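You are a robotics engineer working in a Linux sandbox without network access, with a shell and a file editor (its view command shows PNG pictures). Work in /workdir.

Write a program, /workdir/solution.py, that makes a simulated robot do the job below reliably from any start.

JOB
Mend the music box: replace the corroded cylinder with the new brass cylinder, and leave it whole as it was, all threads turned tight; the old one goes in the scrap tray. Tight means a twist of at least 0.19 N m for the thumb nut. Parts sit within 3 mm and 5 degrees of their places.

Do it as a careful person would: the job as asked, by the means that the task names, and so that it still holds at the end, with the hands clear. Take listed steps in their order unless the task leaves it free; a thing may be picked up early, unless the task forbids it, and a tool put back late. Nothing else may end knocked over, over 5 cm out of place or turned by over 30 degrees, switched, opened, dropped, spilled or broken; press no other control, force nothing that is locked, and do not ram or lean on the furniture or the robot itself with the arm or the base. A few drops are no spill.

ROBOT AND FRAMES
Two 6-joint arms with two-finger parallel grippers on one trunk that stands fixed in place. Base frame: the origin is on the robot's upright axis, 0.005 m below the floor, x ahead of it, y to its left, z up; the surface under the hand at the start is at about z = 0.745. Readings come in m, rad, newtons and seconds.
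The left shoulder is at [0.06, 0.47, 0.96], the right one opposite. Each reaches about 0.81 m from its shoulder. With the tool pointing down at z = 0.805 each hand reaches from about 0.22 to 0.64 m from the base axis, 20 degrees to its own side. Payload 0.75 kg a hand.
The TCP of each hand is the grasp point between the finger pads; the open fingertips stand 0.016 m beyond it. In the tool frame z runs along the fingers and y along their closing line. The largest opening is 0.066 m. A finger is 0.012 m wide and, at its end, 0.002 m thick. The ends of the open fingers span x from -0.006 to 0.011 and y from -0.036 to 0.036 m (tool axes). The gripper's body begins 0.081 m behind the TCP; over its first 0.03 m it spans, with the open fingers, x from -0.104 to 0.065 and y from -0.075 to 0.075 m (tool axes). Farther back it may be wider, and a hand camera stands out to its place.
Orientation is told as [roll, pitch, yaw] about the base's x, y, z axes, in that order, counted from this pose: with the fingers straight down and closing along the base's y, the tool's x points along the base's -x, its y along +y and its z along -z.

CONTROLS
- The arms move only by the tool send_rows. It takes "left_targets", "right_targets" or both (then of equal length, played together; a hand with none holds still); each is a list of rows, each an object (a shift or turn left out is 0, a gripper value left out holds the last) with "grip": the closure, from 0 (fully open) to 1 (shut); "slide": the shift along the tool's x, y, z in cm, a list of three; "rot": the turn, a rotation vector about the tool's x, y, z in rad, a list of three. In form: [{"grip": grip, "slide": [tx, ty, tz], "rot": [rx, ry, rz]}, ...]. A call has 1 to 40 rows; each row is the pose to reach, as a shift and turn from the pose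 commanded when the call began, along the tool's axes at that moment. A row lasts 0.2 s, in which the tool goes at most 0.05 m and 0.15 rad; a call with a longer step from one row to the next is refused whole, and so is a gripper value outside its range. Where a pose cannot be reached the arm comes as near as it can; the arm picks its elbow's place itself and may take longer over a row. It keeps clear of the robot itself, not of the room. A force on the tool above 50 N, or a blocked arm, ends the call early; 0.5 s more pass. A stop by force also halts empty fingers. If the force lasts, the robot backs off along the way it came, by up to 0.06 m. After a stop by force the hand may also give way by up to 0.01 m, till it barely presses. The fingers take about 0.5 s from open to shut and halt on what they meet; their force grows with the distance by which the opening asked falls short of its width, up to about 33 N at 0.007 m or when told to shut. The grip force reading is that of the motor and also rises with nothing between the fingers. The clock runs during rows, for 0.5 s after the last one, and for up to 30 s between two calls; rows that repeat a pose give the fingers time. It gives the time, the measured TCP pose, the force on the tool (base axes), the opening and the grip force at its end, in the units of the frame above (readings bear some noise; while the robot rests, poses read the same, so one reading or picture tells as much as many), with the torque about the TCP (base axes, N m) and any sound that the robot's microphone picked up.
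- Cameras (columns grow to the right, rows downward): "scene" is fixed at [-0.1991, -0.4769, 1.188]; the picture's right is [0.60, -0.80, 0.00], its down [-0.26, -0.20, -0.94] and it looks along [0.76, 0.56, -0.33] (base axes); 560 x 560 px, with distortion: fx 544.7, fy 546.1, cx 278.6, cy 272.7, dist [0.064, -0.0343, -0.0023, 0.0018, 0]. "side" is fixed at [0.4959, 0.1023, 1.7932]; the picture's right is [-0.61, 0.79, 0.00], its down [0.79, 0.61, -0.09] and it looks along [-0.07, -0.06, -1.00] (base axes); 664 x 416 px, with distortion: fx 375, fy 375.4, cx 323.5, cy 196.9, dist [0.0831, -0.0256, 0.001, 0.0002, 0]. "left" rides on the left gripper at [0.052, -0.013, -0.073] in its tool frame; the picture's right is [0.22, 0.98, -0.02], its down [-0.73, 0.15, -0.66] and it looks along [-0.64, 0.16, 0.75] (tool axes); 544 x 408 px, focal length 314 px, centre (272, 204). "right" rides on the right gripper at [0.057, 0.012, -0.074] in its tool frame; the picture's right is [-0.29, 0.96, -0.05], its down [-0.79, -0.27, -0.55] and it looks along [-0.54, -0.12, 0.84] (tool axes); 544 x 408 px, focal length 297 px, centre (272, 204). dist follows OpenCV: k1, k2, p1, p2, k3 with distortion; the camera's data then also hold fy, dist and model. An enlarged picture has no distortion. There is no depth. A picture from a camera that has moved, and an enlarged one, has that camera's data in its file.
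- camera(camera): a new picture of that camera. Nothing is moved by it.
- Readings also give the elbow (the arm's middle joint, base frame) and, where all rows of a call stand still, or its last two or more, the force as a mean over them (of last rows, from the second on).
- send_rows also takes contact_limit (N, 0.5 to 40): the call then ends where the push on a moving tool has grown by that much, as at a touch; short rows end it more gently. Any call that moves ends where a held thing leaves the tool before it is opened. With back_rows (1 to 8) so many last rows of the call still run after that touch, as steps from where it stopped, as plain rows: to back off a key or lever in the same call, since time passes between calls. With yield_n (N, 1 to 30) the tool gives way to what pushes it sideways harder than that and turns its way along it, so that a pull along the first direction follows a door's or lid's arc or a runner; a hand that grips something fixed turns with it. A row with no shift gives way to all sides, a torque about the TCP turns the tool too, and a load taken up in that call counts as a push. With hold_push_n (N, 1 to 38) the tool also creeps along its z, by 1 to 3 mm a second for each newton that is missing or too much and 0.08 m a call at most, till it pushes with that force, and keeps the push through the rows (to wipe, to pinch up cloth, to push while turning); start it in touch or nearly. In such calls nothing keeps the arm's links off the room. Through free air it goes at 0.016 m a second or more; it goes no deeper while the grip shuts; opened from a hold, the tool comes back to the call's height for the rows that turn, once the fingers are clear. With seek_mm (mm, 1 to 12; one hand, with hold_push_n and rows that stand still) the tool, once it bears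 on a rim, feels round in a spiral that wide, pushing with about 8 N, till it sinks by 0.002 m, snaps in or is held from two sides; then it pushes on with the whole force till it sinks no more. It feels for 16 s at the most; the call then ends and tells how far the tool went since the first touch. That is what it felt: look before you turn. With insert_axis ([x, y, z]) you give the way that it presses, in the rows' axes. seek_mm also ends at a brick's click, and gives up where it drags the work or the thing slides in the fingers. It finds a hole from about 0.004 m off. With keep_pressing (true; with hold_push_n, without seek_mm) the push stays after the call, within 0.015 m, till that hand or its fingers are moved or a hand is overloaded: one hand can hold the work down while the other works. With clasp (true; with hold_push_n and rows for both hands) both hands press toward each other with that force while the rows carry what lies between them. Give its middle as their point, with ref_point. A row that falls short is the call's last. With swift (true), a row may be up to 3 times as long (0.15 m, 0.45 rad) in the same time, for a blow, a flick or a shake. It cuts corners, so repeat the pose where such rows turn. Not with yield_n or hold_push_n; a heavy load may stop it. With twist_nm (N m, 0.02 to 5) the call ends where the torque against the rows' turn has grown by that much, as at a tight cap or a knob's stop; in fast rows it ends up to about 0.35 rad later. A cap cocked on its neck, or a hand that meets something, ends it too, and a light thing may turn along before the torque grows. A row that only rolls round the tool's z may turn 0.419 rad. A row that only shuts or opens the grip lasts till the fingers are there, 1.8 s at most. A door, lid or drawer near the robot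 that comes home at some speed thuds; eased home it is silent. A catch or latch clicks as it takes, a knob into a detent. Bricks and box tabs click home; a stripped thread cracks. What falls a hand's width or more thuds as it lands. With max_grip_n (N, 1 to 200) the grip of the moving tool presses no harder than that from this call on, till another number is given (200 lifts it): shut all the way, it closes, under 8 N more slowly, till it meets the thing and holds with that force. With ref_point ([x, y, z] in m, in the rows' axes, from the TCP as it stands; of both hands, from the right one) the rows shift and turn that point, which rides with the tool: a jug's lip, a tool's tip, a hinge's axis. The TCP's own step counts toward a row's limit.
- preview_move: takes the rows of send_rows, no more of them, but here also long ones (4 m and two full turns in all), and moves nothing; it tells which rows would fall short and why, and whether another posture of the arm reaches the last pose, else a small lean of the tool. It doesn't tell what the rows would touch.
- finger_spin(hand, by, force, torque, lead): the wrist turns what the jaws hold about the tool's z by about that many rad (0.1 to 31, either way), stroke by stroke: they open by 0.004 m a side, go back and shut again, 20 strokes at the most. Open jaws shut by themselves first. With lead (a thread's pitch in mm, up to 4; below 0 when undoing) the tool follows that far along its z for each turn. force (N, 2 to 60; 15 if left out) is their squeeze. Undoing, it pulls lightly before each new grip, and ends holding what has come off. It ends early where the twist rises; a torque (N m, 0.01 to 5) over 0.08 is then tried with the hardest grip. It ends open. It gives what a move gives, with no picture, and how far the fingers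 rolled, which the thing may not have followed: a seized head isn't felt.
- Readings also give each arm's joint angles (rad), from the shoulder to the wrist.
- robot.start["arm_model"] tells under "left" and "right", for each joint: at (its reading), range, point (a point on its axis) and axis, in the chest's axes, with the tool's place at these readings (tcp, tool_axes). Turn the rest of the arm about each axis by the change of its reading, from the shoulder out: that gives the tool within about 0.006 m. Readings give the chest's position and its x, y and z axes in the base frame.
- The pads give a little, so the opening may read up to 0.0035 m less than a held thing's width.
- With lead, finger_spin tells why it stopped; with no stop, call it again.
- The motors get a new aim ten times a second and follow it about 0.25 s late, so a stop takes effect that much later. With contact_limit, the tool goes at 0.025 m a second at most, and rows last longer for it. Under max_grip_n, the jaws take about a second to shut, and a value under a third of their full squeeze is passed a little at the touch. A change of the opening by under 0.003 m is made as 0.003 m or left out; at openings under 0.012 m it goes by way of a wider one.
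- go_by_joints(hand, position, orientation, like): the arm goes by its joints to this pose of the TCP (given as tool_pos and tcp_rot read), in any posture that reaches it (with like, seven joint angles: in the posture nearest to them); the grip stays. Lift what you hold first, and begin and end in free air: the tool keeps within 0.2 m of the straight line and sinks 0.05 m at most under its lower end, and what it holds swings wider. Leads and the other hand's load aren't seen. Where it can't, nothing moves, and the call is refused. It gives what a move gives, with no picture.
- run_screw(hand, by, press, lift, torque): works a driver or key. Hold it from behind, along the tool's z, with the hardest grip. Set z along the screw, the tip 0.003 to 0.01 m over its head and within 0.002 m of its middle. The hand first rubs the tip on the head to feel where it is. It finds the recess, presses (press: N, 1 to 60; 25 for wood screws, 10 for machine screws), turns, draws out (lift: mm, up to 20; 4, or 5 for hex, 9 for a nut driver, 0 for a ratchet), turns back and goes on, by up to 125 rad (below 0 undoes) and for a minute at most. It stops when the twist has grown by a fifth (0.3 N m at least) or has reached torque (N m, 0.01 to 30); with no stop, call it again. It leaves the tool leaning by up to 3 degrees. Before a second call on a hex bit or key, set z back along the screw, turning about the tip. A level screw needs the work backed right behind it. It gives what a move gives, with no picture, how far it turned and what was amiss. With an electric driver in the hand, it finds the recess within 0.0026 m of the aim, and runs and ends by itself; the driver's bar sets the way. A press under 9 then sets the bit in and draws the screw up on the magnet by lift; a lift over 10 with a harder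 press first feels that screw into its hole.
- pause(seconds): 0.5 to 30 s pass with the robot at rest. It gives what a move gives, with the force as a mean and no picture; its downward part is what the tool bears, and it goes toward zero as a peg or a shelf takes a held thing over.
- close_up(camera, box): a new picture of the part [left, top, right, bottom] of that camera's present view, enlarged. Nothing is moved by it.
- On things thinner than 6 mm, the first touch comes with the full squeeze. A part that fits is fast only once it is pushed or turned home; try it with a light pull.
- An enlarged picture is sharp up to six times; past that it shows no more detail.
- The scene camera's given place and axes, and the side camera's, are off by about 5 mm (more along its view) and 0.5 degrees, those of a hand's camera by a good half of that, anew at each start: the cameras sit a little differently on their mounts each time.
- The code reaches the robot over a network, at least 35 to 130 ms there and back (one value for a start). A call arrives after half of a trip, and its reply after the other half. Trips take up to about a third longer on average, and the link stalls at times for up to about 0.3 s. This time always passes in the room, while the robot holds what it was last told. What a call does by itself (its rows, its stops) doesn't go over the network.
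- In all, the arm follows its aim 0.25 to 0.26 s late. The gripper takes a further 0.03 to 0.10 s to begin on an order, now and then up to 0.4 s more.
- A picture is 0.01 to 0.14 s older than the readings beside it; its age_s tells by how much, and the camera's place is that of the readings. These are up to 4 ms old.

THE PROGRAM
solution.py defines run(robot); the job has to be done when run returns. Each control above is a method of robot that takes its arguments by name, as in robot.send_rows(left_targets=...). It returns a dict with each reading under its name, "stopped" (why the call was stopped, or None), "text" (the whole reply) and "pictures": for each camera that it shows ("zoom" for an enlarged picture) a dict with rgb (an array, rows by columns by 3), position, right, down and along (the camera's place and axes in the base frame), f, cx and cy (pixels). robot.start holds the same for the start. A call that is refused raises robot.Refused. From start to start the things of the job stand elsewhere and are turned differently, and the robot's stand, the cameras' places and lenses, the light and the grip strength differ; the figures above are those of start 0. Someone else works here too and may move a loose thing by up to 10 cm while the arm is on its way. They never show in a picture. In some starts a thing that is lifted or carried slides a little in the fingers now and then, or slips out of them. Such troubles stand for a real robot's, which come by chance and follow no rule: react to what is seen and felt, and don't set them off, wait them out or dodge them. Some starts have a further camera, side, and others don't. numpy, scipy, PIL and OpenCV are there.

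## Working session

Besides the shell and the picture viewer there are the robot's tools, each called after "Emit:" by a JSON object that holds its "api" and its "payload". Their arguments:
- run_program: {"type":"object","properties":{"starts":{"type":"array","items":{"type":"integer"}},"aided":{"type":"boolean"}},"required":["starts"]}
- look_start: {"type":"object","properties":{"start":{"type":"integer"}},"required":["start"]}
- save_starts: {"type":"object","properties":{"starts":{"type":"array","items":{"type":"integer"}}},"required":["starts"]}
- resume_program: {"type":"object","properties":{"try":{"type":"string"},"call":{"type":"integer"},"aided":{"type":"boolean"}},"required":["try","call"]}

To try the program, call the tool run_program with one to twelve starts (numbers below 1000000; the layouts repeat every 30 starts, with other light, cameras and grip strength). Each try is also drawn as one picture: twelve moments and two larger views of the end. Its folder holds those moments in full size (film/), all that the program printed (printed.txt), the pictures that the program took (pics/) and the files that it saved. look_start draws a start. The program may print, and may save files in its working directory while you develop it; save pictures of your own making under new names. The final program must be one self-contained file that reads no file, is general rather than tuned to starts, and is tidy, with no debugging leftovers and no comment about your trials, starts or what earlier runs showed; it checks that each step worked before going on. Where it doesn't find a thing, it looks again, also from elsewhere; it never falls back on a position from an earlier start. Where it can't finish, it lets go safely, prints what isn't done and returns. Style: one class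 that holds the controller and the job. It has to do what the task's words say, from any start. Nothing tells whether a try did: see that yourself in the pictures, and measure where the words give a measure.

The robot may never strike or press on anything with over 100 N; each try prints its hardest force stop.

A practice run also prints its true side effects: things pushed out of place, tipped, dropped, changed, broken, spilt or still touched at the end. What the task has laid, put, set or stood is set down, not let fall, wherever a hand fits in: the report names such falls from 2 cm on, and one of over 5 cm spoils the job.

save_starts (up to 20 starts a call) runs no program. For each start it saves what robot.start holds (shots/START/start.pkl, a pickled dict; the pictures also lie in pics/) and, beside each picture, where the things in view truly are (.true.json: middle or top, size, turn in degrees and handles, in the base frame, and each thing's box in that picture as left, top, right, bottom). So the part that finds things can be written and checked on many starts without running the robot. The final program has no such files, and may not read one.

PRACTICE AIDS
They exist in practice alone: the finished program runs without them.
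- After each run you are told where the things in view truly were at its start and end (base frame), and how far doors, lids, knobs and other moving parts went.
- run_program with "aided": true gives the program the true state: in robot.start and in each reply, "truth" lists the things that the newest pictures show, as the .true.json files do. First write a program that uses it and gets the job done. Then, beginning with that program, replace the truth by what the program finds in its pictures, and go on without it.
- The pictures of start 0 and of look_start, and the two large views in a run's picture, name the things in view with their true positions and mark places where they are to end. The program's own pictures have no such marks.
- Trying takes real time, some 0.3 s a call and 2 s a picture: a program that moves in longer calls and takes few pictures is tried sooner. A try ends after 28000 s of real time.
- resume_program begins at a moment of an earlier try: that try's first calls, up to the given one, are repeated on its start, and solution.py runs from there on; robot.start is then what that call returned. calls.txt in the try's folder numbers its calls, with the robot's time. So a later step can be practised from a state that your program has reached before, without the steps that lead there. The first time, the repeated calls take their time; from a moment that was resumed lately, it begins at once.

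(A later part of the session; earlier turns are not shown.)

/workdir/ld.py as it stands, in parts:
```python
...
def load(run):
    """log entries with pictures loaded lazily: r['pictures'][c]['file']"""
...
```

```bash
cd /workdir && cat src/b_vision.py
```

```text
def spaced(length):
    """Evenly spread shares from -1 to 1, about every 2.5 mm of this length."""
    count = max(1, round(length / (2.5 * MM)))
    return (2 * np.arange(count)[:, None] + 1) / count - 1


def edge_points(solids, eye):
    """Points and tangents on the solids' edges and on their outlines as seen from the eye."""
    points, tangents = [], []
    for centre, half, curved in zip(solids[:, :3], solids[:, 3:6], solids[:, 6:9]):
        for index in np.flatnonzero(curved == 0):
            axis, u, v = np.roll(np.eye(3), -index, 0)
            lines = (u + v, u - v, v - u, -u - v)
            if curved.any():
                angle = np.pi * spaced(2 * np.pi * (half @ u + 2 * MM))
                for side in SIDES:
                    points.append(centre + half * (side * axis + np.cos(angle) * u + np.sin(angle) * v))
                    tangents.append(np.cos(angle) * v - np.sin(angle) * u)
                out = (eye - centre) / half * curved
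                lines = [(out + side * np.sqrt(out @ out - 1) * np.cross(axis, out)) / (out @ out)
                         for side in SIDES if out @ out > 1]
            share = spaced(2 * half[index])
            for line in lines:
                points.append(centre + half * (line + share * axis))
                tangents.append(axis + 0 * share)
    return np.concatenate(points), np.concatenate(tangents)


def cast(solids, eye, rays, grow=0.0):
    """For each ray: how many of its lengths away it meets a solid, which material, which face."""
    half, curved = np.maximum(solids[:, 3:6] + grow, 1e-5), solids[:, 6:9]
    origin, way = (eye - solids[:, :3]) / half, rays[:, None] / half + 1e-12
    a = (way * way * curved).sum(2) + 1e-18
    b = (way * (origin * curved)).sum(2)
    square = b * b - a * ((origin * origin * curved).sum(1) - 1)
    root = np.sqrt(np.maximum(square, 0))
    entries = np.dstack([(-np.sign(way) - origin) / way, (-b - root) / a])
    near = entries.max(2)
    far = np.minimum(((np.sign(way) - origin) / way).min(2), (root - b) / a)
    near[(square < 0) | (near > far) | (near < 0)] = np.inf
    first = np.arange(len(rays)), near.argmin(1)
    met = np.isfinite(near[first])
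    return (near[first], np.where(met, solids[first[1], 9], TABLE).astype(int),
            np.where(met, entries[first].argmax(1), -1))


# ---------------------------------------------------------------- pictures

def tones(rgb):
    """Log brightness, red against green and yellow against blue: their steps ignore the light."""
    mix = np.float32([[1 / 3, 1, 0.5], [1 / 3, -1, 0.5], [1 / 3, 0, -1]])
    return np.log(np.asarray(rgb, np.float32) + 10) @ mix


def camera_pose(picture):
    axes = np.array([picture["right"], picture["down"], picture["along"]]).T
    return pose(Rotation.from_matrix(axes).as_matrix(), picture["position"])


def make_view(picture, mount, opening, palette):
    """A hand camera's picture.  Its blockers are (solids, pose) pairs that may hide what is sought."""
    image = tones(cv2.GaussianBlur(np.asarray(picture["rgb"], np.float32), (0, 0), 0.8))
    return SimpleNamespace(image=image, size=np.array(image.shape[1::-1]), focal=picture["f"],
                           centre=np.array([picture["cx"], picture["cy"]]) - 0.5,
                           mount=mount, opening=opening, palette=palette, blockers=[])


def project(view, points):
    return points[..., :2] / np.maximum(points[..., 2:], 1e-3) * view.focal + view.centre


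def rays_at(view, pixels):
    return np.concatenate([(pixels - view.centre) / view.focal, np.ones_like(pixels[..., :1])], -1)


def sample(image, pixels):
    return cv2.remap(image, pixels.astype(np.float32), None, cv2.INTER_LINEAR,
                     borderMode=cv2.BORDER_REPLICATE)


def in_sight(view, points, margin=0.7 * MM):
    """Which points (camera axes) are in the picture and hidden by neither finger nor blocker."""
    pixels = project(view, points)
    seen = (points[:, 2] > 0.01) & (pixels > 3).all(1) & (pixels < view.size - 4).all(1)
    for side in SIDES:
        eye = view.mount[:3, 3] * [1, side, 1] - Y * view.opening / 2
        rays = points @ view.mount[:3, :3].T * [1, side, 1]
        for hull in FINGER_HULLS:
            slope = rays @ hull[:, :3].T + 1e-15
            at = (margin - hull[:, 3] - hull[:, :3] @ eye) / slope
            seen &= np.where(slope < 0, at, 0).max(1, initial=0) > np.where(slope > 0, at, 1).min(1, initial=1)
    for solids, place in view.blockers:
        seen &= cast(solids, inv(place)[:3, 3], points @ place[:3, :3], margin)[0] > 1
    return seen


def across(view, place, points, tangents):
    """Pixels of edge points, the edges' normals there, and how many pixels each stands for."""
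    pixels = project(view, apply(place, points))
    along = project(view, apply(place, points + 2.5 * MM * tangents)) - pixels
    length = norm(along, axis=1) + 1e-9
    return pixels, along[:, ::-1] * [1, -1] / length[:, None], length


def surfaces(view, place, solids, rays):
    """What the camera's rays meet on a thing; those that pass it take the material of what lies behind."""
    depth, material, face = cast(solids, inv(place)[:3, 3], rays @ place[:3, :3])
    for others, their_place in view.blockers:
        open_ = material == TABLE
        material[open_] = cast(others, inv(their_place)[:3, 3], rays[open_] @ their_place[:3, :3])[1]
    return depth, material, face


def visible_edges(view, place, solids):
    """Edge points that the view shows: points, normals, expected steps in tone, weights."""
    eye = inv(place)[:3, 3]
    points, tangents = edge_points(solids, eye)
    seen = np.flatnonzero(in_sight(view, apply(place, points)))
    seen = seen[cast(solids, eye, points[seen] - eye, -0.05 * MM)[0] > 0.999]
    pixels, normals, length = across(view, place, points[seen], tangents[seen])
    depth, material, face = zip(*(surfaces(view, place, solids, rays_at(view, pixels + 0.7 * side * normals))
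                                  for side in SIDES))
    jump = abs(np.minimum(depth[0], 9) - np.minimum(depth[1], 9)) > 4 * MM
    weight = np.max([1.0 * (material[0] != material[1]), 0.7 * jump, 0.25 * (face[0] != face[1])], 0)
    keep = weight > 0
    return (points[seen][keep], normals[keep], (view.palette[material[1]] - view.palette[material[0]])[keep],
            (weight * np.minimum(length / 4, 1))[keep])


def finger_edges(view, place, lines):
    """The same for the fingers' own edges."""
    ways = lines[:, 1] - lines[:, 0]
    shares = np.linspace(0.12, 0.9, 14)[:, None, None]
    points = (lines[:, 0] + shares * ways).reshape(-1, 3) + Y * view.opening / 2
    tangents = np.tile(ways, (len(shares), 1))
    points, tangents = np.r_[points, points * [1, -1, 1]], np.r_[tangents, tangents * [1, -1, 1]]
    pixels, normals, _ = across(view, place, points, tangents)
    keep = ((pixels > 5) & (pixels < view.size - 5)).all(1)
    return points[keep], normals[keep], 0 * points[keep], np.ones(keep.sum())


def edge_candidates(view, pixels, normals, steps, radius):
    """The three likeliest edges along each normal: their offsets and how much to believe them."""
    offsets = np.arange(-radius - 2, radius + 3)
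    line = pixels[:, None] + offsets[:, None] * normals[:, None]
    aside = normals[:, None, ::-1] * [1, -1]
    profile = sum(sample(view.image, line + by * aside) for by in (-1.5, 0, 1.5)) / 3
    slope = np.sqrt((profile[:, 2:] - profile[:, :-2]) ** 2 @ [1, 1, 0.6])
    before, here, after = slope[:, :-2], slope[:, 1:-1], slope[:, 2:]
    expected = norm(steps[:, 1:], axis=1, keepdims=True)
    found = np.einsum("nkc,nc->nk", (profile[:, 4:] - profile[:, :-4])[..., 1:], steps[:, 1:])
    trust = np.minimum(expected / 0.4, 1)
    hue = 0.6 * (1 - trust) + trust * np.clip(0.15 + 2.5 * found / (expected ** 2 + 1e-6), 0.05, 1)
    belief = here ** 2 / (here ** 2 + 0.06 ** 2) * ((here >= before) & (here > after)) * hue
    peaks = offsets[2:-2] + (before - after) / 2 / np.minimum(before - 2 * here + after, -1e-6)
    best = np.argsort(-belief, 1)[:, :3]
    return np.take_along_axis(peaks, best, 1), np.take_along_axis(belief, best, 1)


def align(views, model, guess, doubt, radii=(12, 7, 5, 4), edges=visible_edges):
    """Lay a model's edges on those of pictures from one camera place.

    doubt is how far the guess may be off: three shifts and three turns in the model's axes.
    Gives the model's pose in the camera's axes, the share and amount of its edges that were
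    met, and how firmly they pin the six freedoms.
    """
    place, stiffness = guess, np.diag(10 / np.square(doubt))
    for radius in radii:
        found = []
        for view in views:
            points, normals, steps, weights = edges(view, place, model)
            if len(points):
                spots = apply(place, points)
                found.append((points, normals, weights, spots[:, :2] / spots[:, 2:], 0 * weights + view.focal,
                              *edge_candidates(view, project(view, spots), normals, steps, radius)))
        if sum(len(each[0]) for each in found) < 15:
            return SimpleNamespace(place=guess, share=0.0, amount=0.0, firmness=0 * stiffness)
        points, normals, weights, start, focal, offsets, beliefs = map(np.concatenate, zip(*found))
        for blur in np.geomspace(radius / 2, radius / 5, 4):
            spots = apply(place, points)
            flat = spots[:, :2] / spots[:, 2:]
            errors = offsets - (focal * ((flat - start) * normals).sum(1))[:, None]
            shares = beliefs * np.exp(-0.5 * np.minimum((errors / blur) ** 2, 50))
            total = shares.sum(1)
            met, error = weights * total / (total + 0.25), (shares * errors).sum(1) / (total + 1e-30)
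            slope = np.c_[normals, -(normals * flat).sum(1)] * (focal / spots[:, 2])[:, None] @ place[:3, :3]
            slope = np.c_[slope, np.cross(points, slope)] / blur
            strayed, firmness = gap(np.eye(4), inv(guess) @ place), slope.T * met @ slope
            step = np.linalg.solve(firmness + stiffness, slope.T @ (met * error / blur) - stiffness @ strayed)
            place = place @ pose(turn(step[3:]), step[:3])
    return SimpleNamespace(place=place, share=met.sum() / weights.sum(), amount=met.sum(), firmness=firmness / 10)


def calibrate_mount(views, mount):
    """The camera's true place on the hand, from pictures of the fingers at several openings."""
    place, score = inv(mount), 0
    grid = MM * lattice(range(-11, 12), range(-11, 12), range(-20, 21, 2))
    for view in views:
        soft = cv2.GaussianBlur(view.image, (0, 0), 2)
        points, normals, _, _ = finger_edges(view, place, FINGER_EDGES)
        batches = (project(view, apply(place, points) + some[:, None]) for some in np.array_split(grid, 10))
        step = np.concatenate([norm(sample(soft, pixels + 2 * normals) - sample(soft, pixels - 2 * normals), axis=2)
                               for pixels in batches])
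        score = score + (step / (step + 0.15)).mean(1)
    match = align(views, FINGER_EDGES, shift(grid[score.argmax()]) @ place,
                  [0.02] * 3 + [0.005] * 3, (7, 5, 3, 3), finger_edges)
    return inv(match.place), match.share


def coarse_grid(view):
    return np.stack(np.meshgrid(*(np.arange(0, count, 4) + 1.5 for count in view.size)), -1)


def colour_map(view, depth, blur=2):
    """The softened tones, with a fourth layer that is 0 where something nearer than depth covers them."""
    grid = coarse_grid(view)
    clear = in_sight(view, depth * rays_at(view, grid.reshape(-1, 2)), 0.01 * depth).reshape(grid.shape[:2])
    return np.dstack([cv2.GaussianBlur(view.image, (0, 0), blur),
                      cv2.resize(clear.astype(np.float32), tuple(view.size))])


def colour_patch(view, solids, place, count=400, margin=0.015):
    """Points spread over a thing and the ground round it as the camera sees them, and their tones."""
    low, high = bounds(solids)
    spread = (np.arange(count)[:, None] * [0.8191725, 0.6710436, 0.5497005] + 0.5) % 1
    rays = apply(place, (low + high) / 2 + (spread - 0.5) * ((high - low) * [1, 1, 0.6] + 2 * margin))
    depth, material, _ = surfaces(view, place, solids, rays)
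    return apply(inv(place), rays * np.where(np.isfinite(depth), depth, 1)[:, None]), view.palette[material]


def likeness(view, colours, patch, places):
    """How well the picture's colours agree with a patch at each of many poses: 1 at best."""
    points, expected = patch
    seen = sample(colours, project(view, apply_all(places, points)))
    clear, gain = seen[..., 3], np.float32([0.25, 1.3, 1])
    a, b, count = seen[..., :3] * gain * seen[..., 3:], expected * gain, clear.sum(1) + 1e-3
    sum_a, sum_b = a.sum(1), clear @ b
    shared = np.einsum("knc,nc->k", a, b) - (sum_a * sum_b).sum(1) / count
    spread = (np.einsum("knc,knc->k", a, seen[..., :3] * gain) + clear @ (b * b).sum(1)
              - (sum_a ** 2 + sum_b ** 2).sum(1) / count)
    return 2 * shared / (spread + 0.2 * b.var(0).sum() * len(b))


def drift(view, colours, solids, place, doubt):
    """Let a pose wander to where the colours agree best."""
    chance, doubt = np.random.default_rng(0), np.array(doubt, float)
    for round_ in range(8):
        if round_ % 3 == 0:
            patch = colour_patch(view, solids, place)
        steps = chance.normal(size=(300, 6)) * doubt
        steps[0] = 0
        trials = np.tile(np.eye(4), (len(steps), 1, 1))
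        trials[:, :3, :3], trials[:, :3, 3] = Rotation.from_rotvec(steps[:, 3:]).as_matrix(), steps[:, :3]
        scores = likeness(view, colours, patch, place @ trials)
        step = steps[np.argsort(-scores)[:5]].mean(0)
        place = place @ pose(turn(step[3:]), step[:3])
        doubt *= [0.65] * 3 + [0.75] * 3
    return place, scores.max()


def best_match(view, solids, guess, doubt, wide):
    """Align from a guess and, if that fits poorly or a wide look is wanted, from round about it too."""
    match = align([view], solids, guess, doubt)
    if wide or match.share < 0.45:
        starts = [drift(view, colour_map(view, guess[2, 3]), solids, guess, doubt)[0]]
        starts += [guess @ shift(side * 1.5 * step) for step in np.diag(doubt[:3]) for side in SIDES]
        rival = max((align([view], solids, start, doubt) for start in starts), key=lambda each: each.share)
        if rival.share > match.share + 0.04:
            return rival
    return match


def table_tone(view, solids, place):
    """The table's tone round a known thing, with the camera's colour cast taken out."""
    points, expected = colour_patch(view, solids, place, 3000, 0.04)
    spots = apply(place, points)
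    odd, seen = sample(view.image, project(view, spots)[None])[0] - expected, in_sight(view, spots)
    table = (expected == view.palette[TABLE]).all(1)
    return view.palette[TABLE] + np.median(odd[seen & table], 0) - np.median(odd[seen & ~table], 0)


def grain(view):
    """Which way the picture's edges run: vectors at twice the angle of their normals, 1 long at most."""
    down, right = np.gradient(view.image, axis=(0, 1))
    xx, xy, yy = (cv2.GaussianBlur((a * b).sum(2), (0, 0), 2.5)
                  for a, b in ((right, right), (right, down), (down, down)))
    return np.dstack([xx - yy, 2 * xy]) / (xx + yy + 0.001)[..., None]


def kinship(view, field, outline, places):
    """How well the picture's edges run with an outline at each of many poses: 1 at best."""
    pixels, ahead = (project(view, apply_all(places, points)) for points in outline)
    (dx, dy), (a, b) = np.moveaxis(ahead - pixels, 2, 0), np.moveaxis(sample(field, pixels), 2, 0)
    return ((a * (dy * dy - dx * dx) - 2 * b * dx * dy) / (dx * dx + dy * dy + 1e-9)).mean(1)


def merit(view, colours, solids, match):
    """How much edges and colours together speak for a match: over 1 where a thing is in plain sight."""
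    colour = likeness(view, colours, colour_patch(view, solids, match.place), match.place[None])[0]
    return max(0, 0.3 + colour) * match.share ** 2 * np.sqrt(match.amount)


def without_known(view, colours):
    """The colour map with the view's blockers painted over in the table's tone, and the grain without their edges."""
    grid, fresh = coarse_grid(view), colours[..., 3].copy()
    known = np.zeros((*grid.shape[:2], 4), np.float32)
    for solids, place in view.blockers:
        eye = inv(place)[:3, 3]
        material = cast(solids, eye, rays_at(view, grid.reshape(-1, 2)) @ place[:3, :3])[1].reshape(grid.shape[:2])
        known[material != TABLE, :3] = (view.palette - view.palette[TABLE])[material[material != TABLE]]
        points = apply(place, edge_points(solids, eye)[0])
        for pixel in project(view, points[in_sight(view, points, -0.3 * MM)]):
            cv2.circle(fresh, np.int32(pixel).tolist(), 5, 0, -1)
    known = cv2.GaussianBlur(cv2.resize(known, tuple(view.size)), (0, 0), 3)
    return colours - known, grain(view) * fresh[..., None]


def likeliest(view, colours, field, solids, places):
    """Of a table of poses, by heading and by place, a few distinct ones that suit the view best."""
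    posture, up = places[0, 0, :3, :3], places[0, 0, 2, :3]
    places = np.float32(view.place) @ places
    places = places[:, in_sight(view, apply_all(places[0], [middle(solids)])[:, 0])].reshape(-1, 4, 4)
    if not len(places):
        return
    points, tangents = edge_points(solids, up)
    on_top = np.flatnonzero(((tangents @ up) ** 2 < 0.5) & (cast(solids, up, points - up, -0.3 * MM)[0] > 0.999))
    on_top = on_top[::len(on_top) // 100 + 1]
    outline = points[on_top], (points + MM * tangents)[on_top]
    patch = colour_patch(SimpleNamespace(palette=view.palette, blockers=[]), solids,
                         pose(POINTING_DOWN @ posture, Z), 150)
    colour, edges = np.hstack([(likeness(view, colours, patch, some), kinship(view, field, outline, some))
                               for some in np.array_split(places, len(places) // 2000 + 1)])
    for weight in (1.5, 0, 1.5, 0, 1.5, 0.5, 1.5, 0):
        best = places[(colour + weight * edges).argmax()].astype(float)
        colour[(norm(places[:, :3, 3] - best[:3, 3], axis=1) < 0.025) & (places[:, :3, 1] @ best[:3, 1] > 0.9)] = -9
        yield best


def search(view, trials, tilt):
    """Merits and poses of the best matches near trial poses, given as (solids, poses), tilted by up to tilt."""
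    colours, found = colour_map(view, 0.13, blur=3), []
    novel, field = without_known(view, colours)
    for solids, places in trials:
        for place in likeliest(view, novel, field, solids, places):
            for guess in (place, drift(view, colours, solids, place, [6 * MM] * 3 + [tilt / 3, tilt / 3, 0.1])[0]):
                match = align([view], solids, guess, [0.02, 0.02, 0.03, tilt, tilt, 0.3], (9, 6, 4, 3))
                found.append((merit(view, colours, solids, match), inv(view.place) @ match.place))
    return found


def difference(solids, one, other):
    """How far two poses of a thing lie apart: at its middle, and in the way of its main axis."""
    return norm(apply(one - other, middle(solids))), norm((one - other)[:, 0 if solids[0, 8] else 2])


def distinct(solids, places, distance, angle=np.inf):
    """The poses without those that are like an earlier one."""
    kept = []
    for place in places:
        if all(np.greater(difference(solids, place, other), (distance, angle)).any() for other in kept):
            kept.append(place)
    return kept


def bore_shows(view, solids, place):
    """How well a nut's dark bore bears out its pose: 1 if it is turned away, more if it shows, less if not."""
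    eye = inv(place)[:3, 3]
    rim = 4.8 * MM * np.array([0 * X, X, Y, -X, -Y]) + Z * bounds(solids)[int(eye[2] > 0)][2]
    bore, *round_it = sample(view.image, project(view, apply(place, rim))[None])[0, :, 0]
    return 0.5 + np.clip(np.median(round_it) - bore, 0, 0.6) if abs(eye[2]) > 0.4 * norm(eye) else 1


def cross_check(views, solids, places, bored):
    """Of these poses, the one that two views bear out best and agree on: merit, pose."""
    colours, found = [colour_map(view, 0.13, blur=3) for view in views], [(0, np.eye(4))]
    for place in places:
        matches = []
        for view in 2 * views:
            matches.append(align([view], solids, view.place @ place, [5 * MM] * 3 + [0.15] * 3))
            before, place = place, inv(view.place) @ matches[-1].place
        merits = [merit(view, its_colours, solids, match) * (bore_shows(view, solids, match.place) if bored else 1)
                  for view, its_colours, match in zip(views, colours, matches[2:])]
        discord = norm(np.divide(difference(solids, place, before), (0.008, 0.3))) ** 2
        found.append((np.sqrt(np.prod(merits)) / (1 + discord), place))
    return max(found, key=lambda each: each[0])
```

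```bash
cd /workdir && cat devlog.py inj.py ev.sh tt.sh ed.py; ls runs | tail -40
```

```text
import pickle as _pk, time as _tm, traceback as _tb
class _Rec:
    """development only: records every call"""
    def __init__(s, robot):
        s._r = robot; s.start = robot.start; s.Refused = robot.Refused
        s._left = {}; s._count = 0; s._rng = np.random.default_rng(int(robot.start['pictures']['left']['rgb'].sum()))
        s.log = [('start', {}, s._slim(robot.start), 0)]
    def _slim(s, r):
        d = {k: v for k, v in r.items() if k != 'pictures'}
        d['pictures'] = {c: {k: v for k, v in p.items() if k != 'rgb'} for c, p in r['pictures'].items()}
        return d
    def _inject(s, kw):
        key = next(k for k in kw if k.endswith('_targets')); a = key[:-8]; rows = kw[key]
        last = next(e[2] for e in s.log[::-1] if 'left_tool_pos' in e[2])
        w = last[a + '_gripper_width']
        if last[a + '_gripper_force'] < 20 or w < 0.003:
            s._left.pop(a, None)
        elif norm(rows[-1]['slide']) > 1.8:
            if a not in s._left:
                s._left[a] = 2.5 + s._rng.exponential(_INJECT[1]) % 36 if s._rng.random() < _INJECT[0] and s._count < _INJECT[2] else 1e9
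            p = np.zeros(3)
            for k, row in enumerate(rows):
                s._left[a] -= norm(row['slide'] - p); p = np.array(row['slide'])
                if s._left[a] < 0:
                    s._count += 1
                    s._r.send_rows(**{key: rows[:k + 1]})
                    s._r.send_rows(**{key: [{'grip': max(0, 1 - (w + 0.008) / 0.066)}]})
                    r = s._r.send_rows(**{key: [{'grip': 1.0}]})
                    r['stopped'] = 'INJECTED slip'
                    return r
        return s._r.send_rows(**kw)
    def __getattr__(s, n):
        def f(**kw):
            t = _tm.time()
            try:
                r = s._inject(kw) if n == 'send_rows' and _INJECT[0] else getattr(s._r, n)(**kw)
            except s.Refused as e:
                s.log.append((n, kw, {'refused': str(e), 'pictures': {}}, 0)); print('REFUSED', n, e); raise
            s.log.append((n, kw, s._slim(r), _tm.time() - t))
            if n == 'camera' and r.get('truth'):
                print('   T', ' '.join('%s(%d,%d,%d y%d t%d)' % (t['name'][:5], *np.round(np.array(t['centre']) * 1e3), t['yaw'], t['tilt']) for t in r['truth'] if t['name'][:5] in _WATCH and 'centre' in t and 'leaflet' not in t['name']))
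            extra = [l for l in r['text'].split('\n') if l and not l.startswith(('t:', 'left_', 'right_', 'chest', 'left joints', 'right joints'))]
            if extra and n not in ('camera', 'close_up'): print('   TEXT', len(s.log) - 1, extra)
            return r
        return f
_WATCH = ['music', 'thumb', 'beari', 'corro', 'brass']
np.set_printoptions(precision=4, suppress=True, linewidth=200)
def F(e):
    return '[%.1f %.1f %.1f|%.1f %.1f %.1f]' % (*e[:3] * 1e3, *np.degrees(e[3:]))
def G(arm, g):
    return '%s a%d w%d spin %.0f lean %.1f' % (arm.name, g.along, g.width * 1e3, np.degrees(heading(g.tool[:3, 1])) - 90, np.arctan2(-g.tool[2, 0], -g.tool[2, 2]))
_DUMP = []
def dump(view, name, solids, guess, match):
    if not hasattr(view, 'i'): view.i = len(_REC[0].log) - 1
    _DUMP.append(dict(i=view.i, name=name, solids=solids, guess=guess, place=match.place, share=match.share, amount=match.amount, mount=view.mount, opening=view.opening, blockers=view.blockers, cam=view.place, palette=view.palette.copy()))
def dump_map(j, views):
    _DUMP.append(dict(i=-1, name='map', bare=j.bare, pale=j.pale, est=j.estimate.copy(), sur=j.surroundings(), views=[(v.place, v.mount, v.opening) for v in views], at=len(_REC[0].log), palette=j.palette.copy(), mounts=[a.mount for a in j.arms]))
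_REC = []
_INJECT = globals().get('_INJECT', [0, 15, 99])
_run = run
def run(robot):
    rec = _Rec(robot); _REC.append(rec); t = _tm.time(); c = _tm.process_time()
    import io, contextlib, faulthandler, resource
    faulthandler.enable(open('fault.txt', 'w'))
    class Tee(io.StringIO):
        f = open('out.txt', 'w')
        def write(s, x): s.f.write(x); s.f.flush(); return super().write(x)
    buf = Tee()
    try:
        with contextlib.redirect_stdout(buf):
            _run(rec)
    except Exception:
        buf.write(_tb.format_exc()); print(_tb.format_exc()[-500:])
    finally:
        print('\n'.join(l.replace('the commanded pose is now the measured one', '').replace('stopped in row', '') for l in buf.getvalue().split('\n') if l.startswith(('!', 'Not done', 'Trouble')))[-900:])
        _pk.dump(rec.log, open('log.pkl', 'wb')); _pk.dump(_DUMP, open('dump.pkl', 'wb'))
        print('real %.0f s, cpu %.0f s, rss %d MB' % (_tm.time() - t, _tm.process_time() - c, resource.getrusage(0).ru_maxrss / 1024))

_INJECT = [0.33, 22, 3]
#!/bin/bash
# ev.sh run from_pattern n : event list
grep -n "Trouble:\|STEP\|^!\|^pick\|^rest\|^plan\|^righting\|^fit\|^set down\|^hand over\|rests" runs/$1/out.txt | grep -v "raise\|RuntimeErr" | sed -n "/$2/,\$p" | head -$3 | cut -c1-130
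#!/bin/bash
# tt.sh run name : changes of a thing's true pose, by call
python3 - "$@" <<'P'
import sys,pickle,numpy as np
L=pickle.load(open(f'runs/{sys.argv[1]}/log.pkl','rb'));a,b=(int(x) for x in sys.argv[3:5]);seen=[]
for i,(n,kw,r,t) in enumerate(L):
    if a<=i<=b and n=='camera':
        for t in r.get('truth') or []:
            if t['name'].startswith(sys.argv[2]):
                k=np.r_[np.array(t['centre'])*1e3,t['tilt']/2]
                if all(np.abs(k-s).max()>2.5 for s in seen[-3:]): seen.append(k);print(f"@{i}({k[0]:.0f},{k[1]:.0f},{k[2]:.0f} y{t['yaw']:.0f} t{t['tilt']:.0f})",end=' ')
print()
P
def sub(s,a,b,new):
    i=s.index(a);k=s.index(b,i) if b else len(s)
    return s[:i]+new+s[k:]
def rep(s,a,b):
    assert s.count(a)==1,(s.count(a),a)
    return s.replace(a,b)
017_start90
017_start91
018_start101
018_start102
018_start103
018_start104
018_start105
018_start106
018_start107
018_start108
018_start120
018_start94
018_start95
018_start97
019_start102
020_start121
020_start122
020_start123
020_start124
020_start126
020_start128
020_start129
020_start130
020_start131
020_start132
020_start135
020_start139
021_start126
022_start150
022_start151
022_start154
022_start155
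022_start156
022_start157
022_start162
022_start163
022_start164
022_start166
022_start167
022_start168
```

```bash
cd /workdir && grep -n "learn\|BOX LOST\|^pick\|^fit\|Trouble:\|STEP\|INJECT\|  grip\|TEXT" runs/022_start162/out.txt | grep -v raise | grep -B22 -A28 -m1 "BOX LOST" | cut -c1-190
```

```text
729:   grip 23.2 of 23.7
751:   learn left q 0.49 n 182 [-0.6 0.6 -1.0|0.2 0.0 -0.1] chi 1.3 [ 0.5023  0.1507  0.7328 -0.1958  0.9318] 
754:   grip 22.6 of 23.7
776:   learn left q 0.53 n 195 [-0.5 0.3 -1.9|0.5 0.1 -0.2] chi 2.4 [ 0.5019  0.1503  0.7327 -0.1992  0.9319] 
779:   grip 23.2 of 23.7
801:   learn left q 0.49 n 176 [-1.2 1.8 -1.9|1.0 -0.4 -0.1] chi 3.8 [ 0.5002  0.151   0.7324 -0.199   0.932 ] 
804:   grip 22.6 of 23.7
826:   learn left q 0.53 n 178 [0.1 1.7 -1.9|1.0 -0.2 0.3] chi 3.2 [ 0.5     0.1512  0.7321 -0.1918  0.9321] 
829:   grip 23.2 of 23.7
851:   learn left q 0.53 n 177 [-0.1 2.0 -2.3|1.3 -0.1 -0.1] chi 3.8 [ 0.4998  0.1513  0.7318 -0.1917  0.9322] 
854:   grip 22.6 of 23.7
874:   learn left q 0.44 n 229 [0.8 0.7 -0.3|0.6 0.2 0.1] chi 1.7 [ 0.5006  0.151   0.7318 -0.1905  0.932 ] 
877:   grip 23.2 of 23.7
886:   learn left q 0.52 n 296 [-0.8 1.0 0.4|-0.3 0.3 0.6] chi 1.8 [ 0.5006  0.1523  0.7323 -0.1803  0.9318] 
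889:   grip 23.0 of 23.7
896:   learn left q 0.56 n 478 [-0.4 0.2 0.0|-0.1 0.3 0.1] chi 1.0 [ 0.5007  0.1527  0.7325 -0.1794  0.9317] 
901:STEP fasten right thumb nut @ 1203
903:   learn left q 0.49 n 406 [-0.2 0.3 -0.8|1.6 -0.6 0.4] chi 4.9 [ 0.4986  0.1499  0.7324 -0.1717  0.9314] 
906:pick right thumb nut
912:   grip 23.2 of 23.7
915:fit right thumb nut
917:   learn left q 0.53 n 177 [0.6 1.4 -0.1|2.4 -0.0 1.6] chi 6.5 [ 0.4991  0.147   0.7322 -0.146   0.9315] 
920:   BOX LOST q 0.48 n 137
921:Trouble: the music box isn't where it was
951:   learn right q 0.59 n 485 [2.0 2.2 0.4|-0.2 -0.0 0.2] chi 0.7 [ 0.5     0.1531  0.7324 -0.1756  0.9317] 
954:   learn right q 0.59 n 462 [0.2 0.8 0.3|0.5 0.0 0.1] chi 1.4 [ 0.5002  0.1527  0.7321 -0.175   0.9316] 
957:   learn right q 0.64 n 513 [-0.7 -0.6 -0.3|-0.4 0.1 0.3] chi 1.3 [ 0.5002  0.1529  0.7321 -0.1723  0.9318] 
960:   learn left q 0.48 n 272 [-0.9 -0.4 -0.1|0.9 0.0 -0.2] chi 3.0 [ 0.4997  0.1524  0.7324 -0.1715  0.9317] 
963:   BOX LOST q 0.45 n 276
964:Trouble: the music box isn't where it was
988:   learn right q 0.60 n 493 [0.4 2.0 0.1|-0.2 0.0 0.4] chi 0.5 [ 0.4995  0.1529  0.7325 -0.1733  0.9318] 
991:   learn right q 0.59 n 461 [0.4 0.6 0.1|0.6 -0.1 0.1] chi 1.7 [ 0.4995  0.1523  0.7322 -0.1724  0.9316] 
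994:   learn right q 0.65 n 521 [-0.5 -0.5 -0.2|-0.4 0.0 0.2] chi 1.3 [ 0.4996  0.1526  0.7322 -0.1706  0.9316] 
997:   learn left q 0.47 n 269 [0.5 -0.1 -0.4|1.3 -0.3 0.1] chi 4.4 [ 0.499   0.1519  0.7328 -0.1687  0.9313] 
1000:   BOX LOST q 0.44 n 271
1001:Trouble: the music box isn't where it was
1025:   learn right q 0.60 n 492 [0.1 2.7 0.2|-0.0 -0.1 0.2] chi 0.4 [ 0.4988  0.1522  0.7328 -0.1721  0.9313] 
1028:   learn right q 0.60 n 468 [0.6 0.5 -0.4|0.3 0.0 0.0] chi 1.4 [ 0.4992  0.1518  0.7326 -0.1724  0.9312] 
1031:   learn right q 0.64 n 502 [-0.5 -0.4 -0.6|-0.4 0.0 0.2] chi 1.4 [ 0.4992  0.1521  0.7325 -0.1703  0.9313] 
1034:   learn left q 0.48 n 270 [0.8 0.5 -0.5|1.5 -0.5 0.1] chi 4.8 [ 0.4987  0.1515  0.733  -0.1685  0.931 ] 
1037:   BOX LOST q 0.45 n 277
1038:Trouble: the music box isn't where it was
1062:   learn right q 0.59 n 492 [0.1 1.5 -0.2|-0.1 -0.1 0.4] chi 0.3 [ 0.4986  0.1523  0.733  -0.1702  0.931 ] 
1065:   learn right q 0.59 n 458 [0.7 0.0 0.2|0.3 -0.0 -0.1] chi 1.2 [ 0.4988  0.1517  0.7329 -0.1711  0.9308] 
1068:   learn right q 0.64 n 516 [-0.4 -0.5 -0.1|-0.4 0.0 0.2] chi 1.4 [ 0.4988  0.152   0.7329 -0.1694  0.9308] 
1071:   learn left q 0.55 n 321 [-0.4 1.0 0.1|-0.1 0.1 -0.4] chi 1.9 [ 0.4991  0.1523  0.7326 -0.1717  0.931 ] 
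1074:   BOX LOST q 0.46 n 280
1075:Trouble: the music box isn't where it was
1099:   learn right q 0.60 n 488 [-4.5 -1.8 0.6|0.1 -0.1 0.4] chi 0.7 [ 0.499   0.1517  0.7326 -0.1719  0.9311] 
1102:   learn right q 0.59 n 464 [0.6 0.5 -0.1|0.3 -0.1 0.1] chi 1.2 [ 0.4992  0.1516  0.7325 -0.1713  0.931 ] 
1105:   learn right q 0.64 n 512 [-0.3 0.0 0.9|-0.4 -0.0 0.1] chi 2.2 [ 0.4991  0.152   0.7324 -0.1703  0.9308] 
```

```bash
cd /workdir && grep -n "learn left\|mount\|STEP\|Trouble:\|TEXT" runs/022_start162/out.txt | grep -v raise | head -70 | cut -c1-150; python3 - <<'P'
import pickle,numpy as np
L=pickle.load(open('runs/022_start162/log.pkl','rb'))
for i in (0,100,600,1200,1223,1265):
    for j in range(i,i+40):
        t=[t for t in (L[j][2].get('truth') or []) if t['name'].startswith('music')]
        if t: print(j,t[0]['centre'],t[0]['yaw'],t[0].get('size')); break
P
```

```text
4:mount left [ 0.0529 -0.0143 -0.0731] 0.5919067474370445
8:mount right [ 0.0549  0.0152 -0.0699] 0.6412874975561224
26:   learn left q 0.69 n 481 [-11.6 4.6 8.3|-1.6 1.6 2.6] chi 2.4 [ 0.5084  0.1411  0.7255 -0.2416  0.9344] 
29:   learn left q 0.64 n 514 [0.2 0.2 -3.0|-0.3 -0.1 0.2] chi 1.9 [ 0.5057  0.1438  0.7253 -0.2369  0.9375] 
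32:   learn left q 0.63 n 400 [-1.3 -2.3 0.8|-0.9 0.2 -0.4] chi 2.6 [ 0.5062  0.1432  0.7281 -0.2404  0.9371] 
55:   learn left q 0.67 n 538 [-0.5 0.7 0.4|-0.0 0.5 -0.1] chi 1.5 [ 0.5064  0.1438  0.7297 -0.2424  0.9364] 
57:STEP take_off left thumb nut @ 111
60:   learn left q 0.59 n 303 [0.2 0.3 -0.4|0.4 -0.4 0.3] chi 1.5 [ 0.5057  0.1436  0.7297 -0.2391  0.9366] 
63:   learn left q 0.54 n 248 [0.3 0.6 0.2|0.2 -0.2 0.1] chi 0.8 [ 0.5057  0.1437  0.7298 -0.2378  0.9365] 
77:   learn left q 0.55 n 248 [0.5 0.4 0.1|0.2 -0.3 0.1] chi 1.0 [ 0.5057  0.1439  0.7297 -0.2368  0.9365] 
83:   learn left q 0.56 n 252 [0.1 0.5 0.1|0.2 -0.1 0.0] chi 0.5 [ 0.5057  0.144   0.7298 -0.2371  0.9365] 
89:   learn left q 0.55 n 255 [0.1 -0.0 -0.0|0.1 -0.1 0.1] chi 0.4 [ 0.5057  0.1438  0.7298 -0.235   0.9365] 
95:   learn left q 0.56 n 255 [-0.7 0.5 -0.2|0.2 0.0 0.1] chi 0.7 [ 0.5052  0.144   0.7298 -0.2343  0.9367] 
101:   learn left q 0.56 n 248 [0.0 0.5 0.2|0.1 -0.2 0.1] chi 0.6 [ 0.505   0.1443  0.7298 -0.2335  0.9366] 
107:   learn left q 0.55 n 250 [0.4 0.5 -0.2|0.2 -0.2 0.0] chi 1.0 [ 0.5051  0.1444  0.7298 -0.2337  0.9367] 
113:   learn left q 0.54 n 250 [0.1 -0.2 0.0|0.1 -0.0 -0.0] chi 0.3 [ 0.505   0.1441  0.7298 -0.2341  0.9367] 
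119:   learn left q 0.55 n 248 [0.3 0.1 -0.3|0.1 0.0 -0.1] chi 0.5 [ 0.5054  0.1439  0.7298 -0.2352  0.9367] 
125:   learn left q 0.55 n 250 [-0.0 0.2 -0.3|0.1 0.1 0.1] chi 0.4 [ 0.5055  0.144   0.7298 -0.233   0.9368] 
131:   learn left q 0.56 n 253 [-0.1 0.0 -0.1|0.0 0.0 -0.2] chi 0.2 [ 0.5054  0.144   0.7298 -0.2369  0.9368] 
137:   learn left q 0.56 n 264 [-0.3 -0.5 -0.3|-0.1 -0.0 -0.1] chi 0.7 [ 0.505   0.1439  0.7298 -0.2375  0.9368] 
152:   learn left q 0.65 n 407 [-0.5 -0.1 0.4|-0.1 0.5 -0.3] chi 1.7 [ 0.5052  0.1439  0.7306 -0.2423  0.9365] 
155:   learn left q 0.62 n 382 [-0.5 0.3 -0.1|0.1 0.3 0.1] chi 1.0 [ 0.5052  0.144   0.731  -0.2403  0.9362] 
165:Trouble: INJECTED slip
206:   learn left q 0.69 n 310 [-1.1 -0.8 1.9|-0.2 0.3 0.1] chi 1.7 [ 0.5046  0.1439  0.731  -0.2405  0.9359] 
208:STEP take_off right thumb nut @ 332
211:   learn left q 0.65 n 303 [0.5 -0.9 -0.2|-0.1 -0.0 -0.0] chi 0.4 [ 0.5048  0.1431  0.731  -0.2407  0.936 ] 
214:   learn left q 0.63 n 214 [-0.2 0.9 1.0|0.3 0.3 -0.1] chi 1.5 [ 0.5052  0.1434  0.7312 -0.2412  0.9354] 
229:   learn left q 0.64 n 219 [-1.0 1.2 0.7|0.2 0.2 0.6] chi 1.2 [ 0.5048  0.1443  0.7312 -0.2305  0.935 ] 
235:   learn left q 0.62 n 217 [-0.8 1.4 0.3|0.2 0.2 0.3] chi 1.0 [ 0.5047  0.1453  0.7313 -0.2253  0.935 ] 
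241:   learn left q 0.61 n 217 [-0.7 0.9 0.4|0.2 0.3 -0.1] chi 1.0 [ 0.5046  0.1458  0.7313 -0.2267  0.935 ] 
247:   learn left q 0.62 n 219 [-1.1 0.7 0.0|0.2 0.3 0.3] chi 1.1 [ 0.5041  0.1462  0.7314 -0.2219  0.9351] 
253:   learn left q 0.61 n 219 [-0.1 1.1 0.7|0.3 0.3 -0.3] chi 1.4 [ 0.5047  0.1466  0.7314 -0.2257  0.935 ] 
259:   learn left q 0.63 n 226 [0.5 0.3 1.1|0.2 0.2 0.2] chi 1.7 [ 0.5055  0.1462  0.7315 -0.2223  0.9348] 
265:   learn left q 0.60 n 215 [-0.3 0.9 0.1|0.1 0.1 0.2] chi 0.5 [ 0.5056  0.1469  0.7315 -0.2181  0.9348] 
271:   learn left q 0.62 n 224 [-0.7 1.1 0.2|0.2 0.1 0.4] chi 0.7 [ 0.5052  0.1477  0.7316 -0.2105  0.9347] 
277:   learn left q 0.62 n 224 [-0.4 1.1 0.8|0.2 0.1 0.3] chi 1.4 [ 0.5052  0.1484  0.7316 -0.205   0.9346] 
283:   learn left q 0.62 n 228 [-0.2 0.3 0.0|0.2 0.1 0.2] chi 0.5 [ 0.5051  0.1484  0.7317 -0.2019  0.9346] 
289:   learn left q 0.63 n 230 [-0.2 0.8 0.3|0.2 0.1 0.1] chi 0.7 [ 0.5053  0.1488  0.7317 -0.1999  0.9346] 
295:   learn left q 0.62 n 226 [-0.9 0.9 -0.3|0.1 0.2 0.2] chi 0.9 [ 0.5049  0.1498  0.7317 -0.196   0.9346] 
301:   learn left q 0.61 n 223 [-0.2 0.8 0.3|0.1 0.1 0.5] chi 0.6 [ 0.505   0.1503  0.7317 -0.1879  0.9346] 
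307:   learn left q 0.61 n 225 [-0.3 0.8 0.1|0.1 0.2 -0.1] chi 0.8 [ 0.5053  0.1509  0.7317 -0.1897  0.9347] 
313:   learn left q 0.63 n 243 [0.3 0.1 -0.4|0.1 -0.0 0.1] chi 0.6 [ 0.5055  0.1508  0.7318 -0.188   0.9347] 
319:   learn left q 0.64 n 241 [-0.3 -0.4 -0.2|0.0 -0.0 0.1] chi 0.4 [ 0.5051  0.1505  0.7318 -0.1871  0.9347] 
325:   learn left q 0.64 n 244 [-0.4 -0.2 -0.1|-0.0 0.1 0.0] chi 0.4 [ 0.5048  0.1504  0.7318 -0.1868  0.9347] 
340:   learn left q 0.65 n 227 [-1.0 0.4 0.8|0.0 0.5 0.1] chi 1.3 [ 0.5047  0.1508  0.7316 -0.1854  0.9349] 
343:   learn left q 0.70 n 240 [-0.7 0.4 0.5|0.1 0.3 -0.0] chi 0.9 [ 0.5046  0.1509  0.7315 -0.1858  0.9349] 
364:   learn left q 0.66 n 588 [-0.3 -0.1 -0.4|0.2 -0.1 -0.0] chi 0.8 [ 0.5039  0.1504  0.7317 -0.1861  0.9343] 
366:STEP take_off bridge @ 588
376:   learn left q 0.66 n 377 [1.3 0.5 0.3|0.4 -0.6 -0.1] chi 1.7 [ 0.5043  0.1502  0.7314 -0.1889  0.9346] 
379:   learn left q 0.62 n 314 [0.8 0.6 -0.0|0.3 -0.3 0.2] chi 1.2 [ 0.5047  0.1503  0.7312 -0.1866  0.9346] 
401:   learn left q 0.65 n 447 [-0.6 0.3 -0.8|-0.2 -0.4 0.1] chi 1.6 [ 0.5035  0.1514  0.7316 -0.1864  0.9336] 
405:STEP scrap corroded cylinder @ 652
409:   learn left q 0.66 n 308 [1.4 -0.8 -0.1|0.1 -0.2 -0.3] chi 0.8 [ 0.5043  0.1504  0.7315 -0.1915  0.9336] 
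412:   learn left q 0.60 n 234 [-0.2 0.2 -0.2|-0.1 0.2 0.1] chi 0.7 [ 0.5044  0.1508  0.7316 -0.1905  0.9336] 
438:STEP put_in brass cylinder @ 697
450:Trouble: INJECTED slip
493:STEP put_in brass cylinder @ 737
519:   learn left q 0.64 n 184 [-0.6 -0.7 -0.1|-0.5 0.4 0.1] chi 1.7 [ 0.5044  0.1507  0.7316 -0.1876  0.9336] 
522:   learn left q 0.61 n 167 [-0.6 -0.6 -0.3|-0.6 0.3 0.0] chi 1.8 [ 0.5043  0.1508  0.7316 -0.1864  0.9336] 
534:   learn left q 0.58 n 151 [-0.2 -0.5 -0.5|-0.4 0.3 0.0] chi 1.6 [ 0.5044  0.1509  0.7315 -0.1855  0.9337] 
538:   learn left q 0.63 n 400 [-0.2 0.1 -0.9|-0.0 -0.2 0.1] chi 1.4 [ 0.5037  0.1512  0.7319 -0.1849  0.9326] 
544:STEP put_in bridge @ 804
557:   learn left q 0.68 n 251 [1.1 0.1 0.4|0.1 -0.2 -0.5] chi 0.8 [ 0.5045  0.1511  0.7318 -0.1937  0.9329] 
560:   learn left q 0.67 n 232 [0.3 0.0 0.3|0.2 -0.2 0.1] chi 0.7 [ 0.5045  0.1509  0.7317 -0.1934  0.933 ] 
576:   learn left q 0.63 n 186 [0.5 0.6 -0.2|0.2 -0.4 0.1] chi 1.0 [ 0.5046  0.1513  0.7316 -0.1936  0.933 ] 
580:   learn left q 0.63 n 547 [-0.5 -0.2 -0.7|0.6 0.1 0.3] chi 1.9 [ 0.504   0.1499  0.7317 -0.1886  0.9324] 
585:STEP fasten left thumb nut @ 854
587:   learn left q 0.60 n 510 [-0.2 1.9 -0.5|0.9 0.0 0.1] chi 2.6 [ 0.5037  0.1497  0.7315 -0.1856  0.9322] 
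600:Trouble: INJECTED slip
640:STEP fasten left thumb nut @ 899
0 [0.506, 0.147, 0.773] -14.0 [0.224, 0.131, 0.084]
100 [0.506, 0.147, 0.773] -14.0 [0.224, 0.131, 0.084]
600 [0.504, 0.154, 0.773] -10.0 [0.224, 0.131, 0.084]
1200 [0.502, 0.155, 0.773] -10.0 [0.224, 0.131, 0.084]
1223 [0.502, 0.155, 0.773] -10.0 [0.224, 0.131, 0.084]
1265 [0.502, 0.155, 0.773] -10.0 [0.224, 0.131, 0.084]
```

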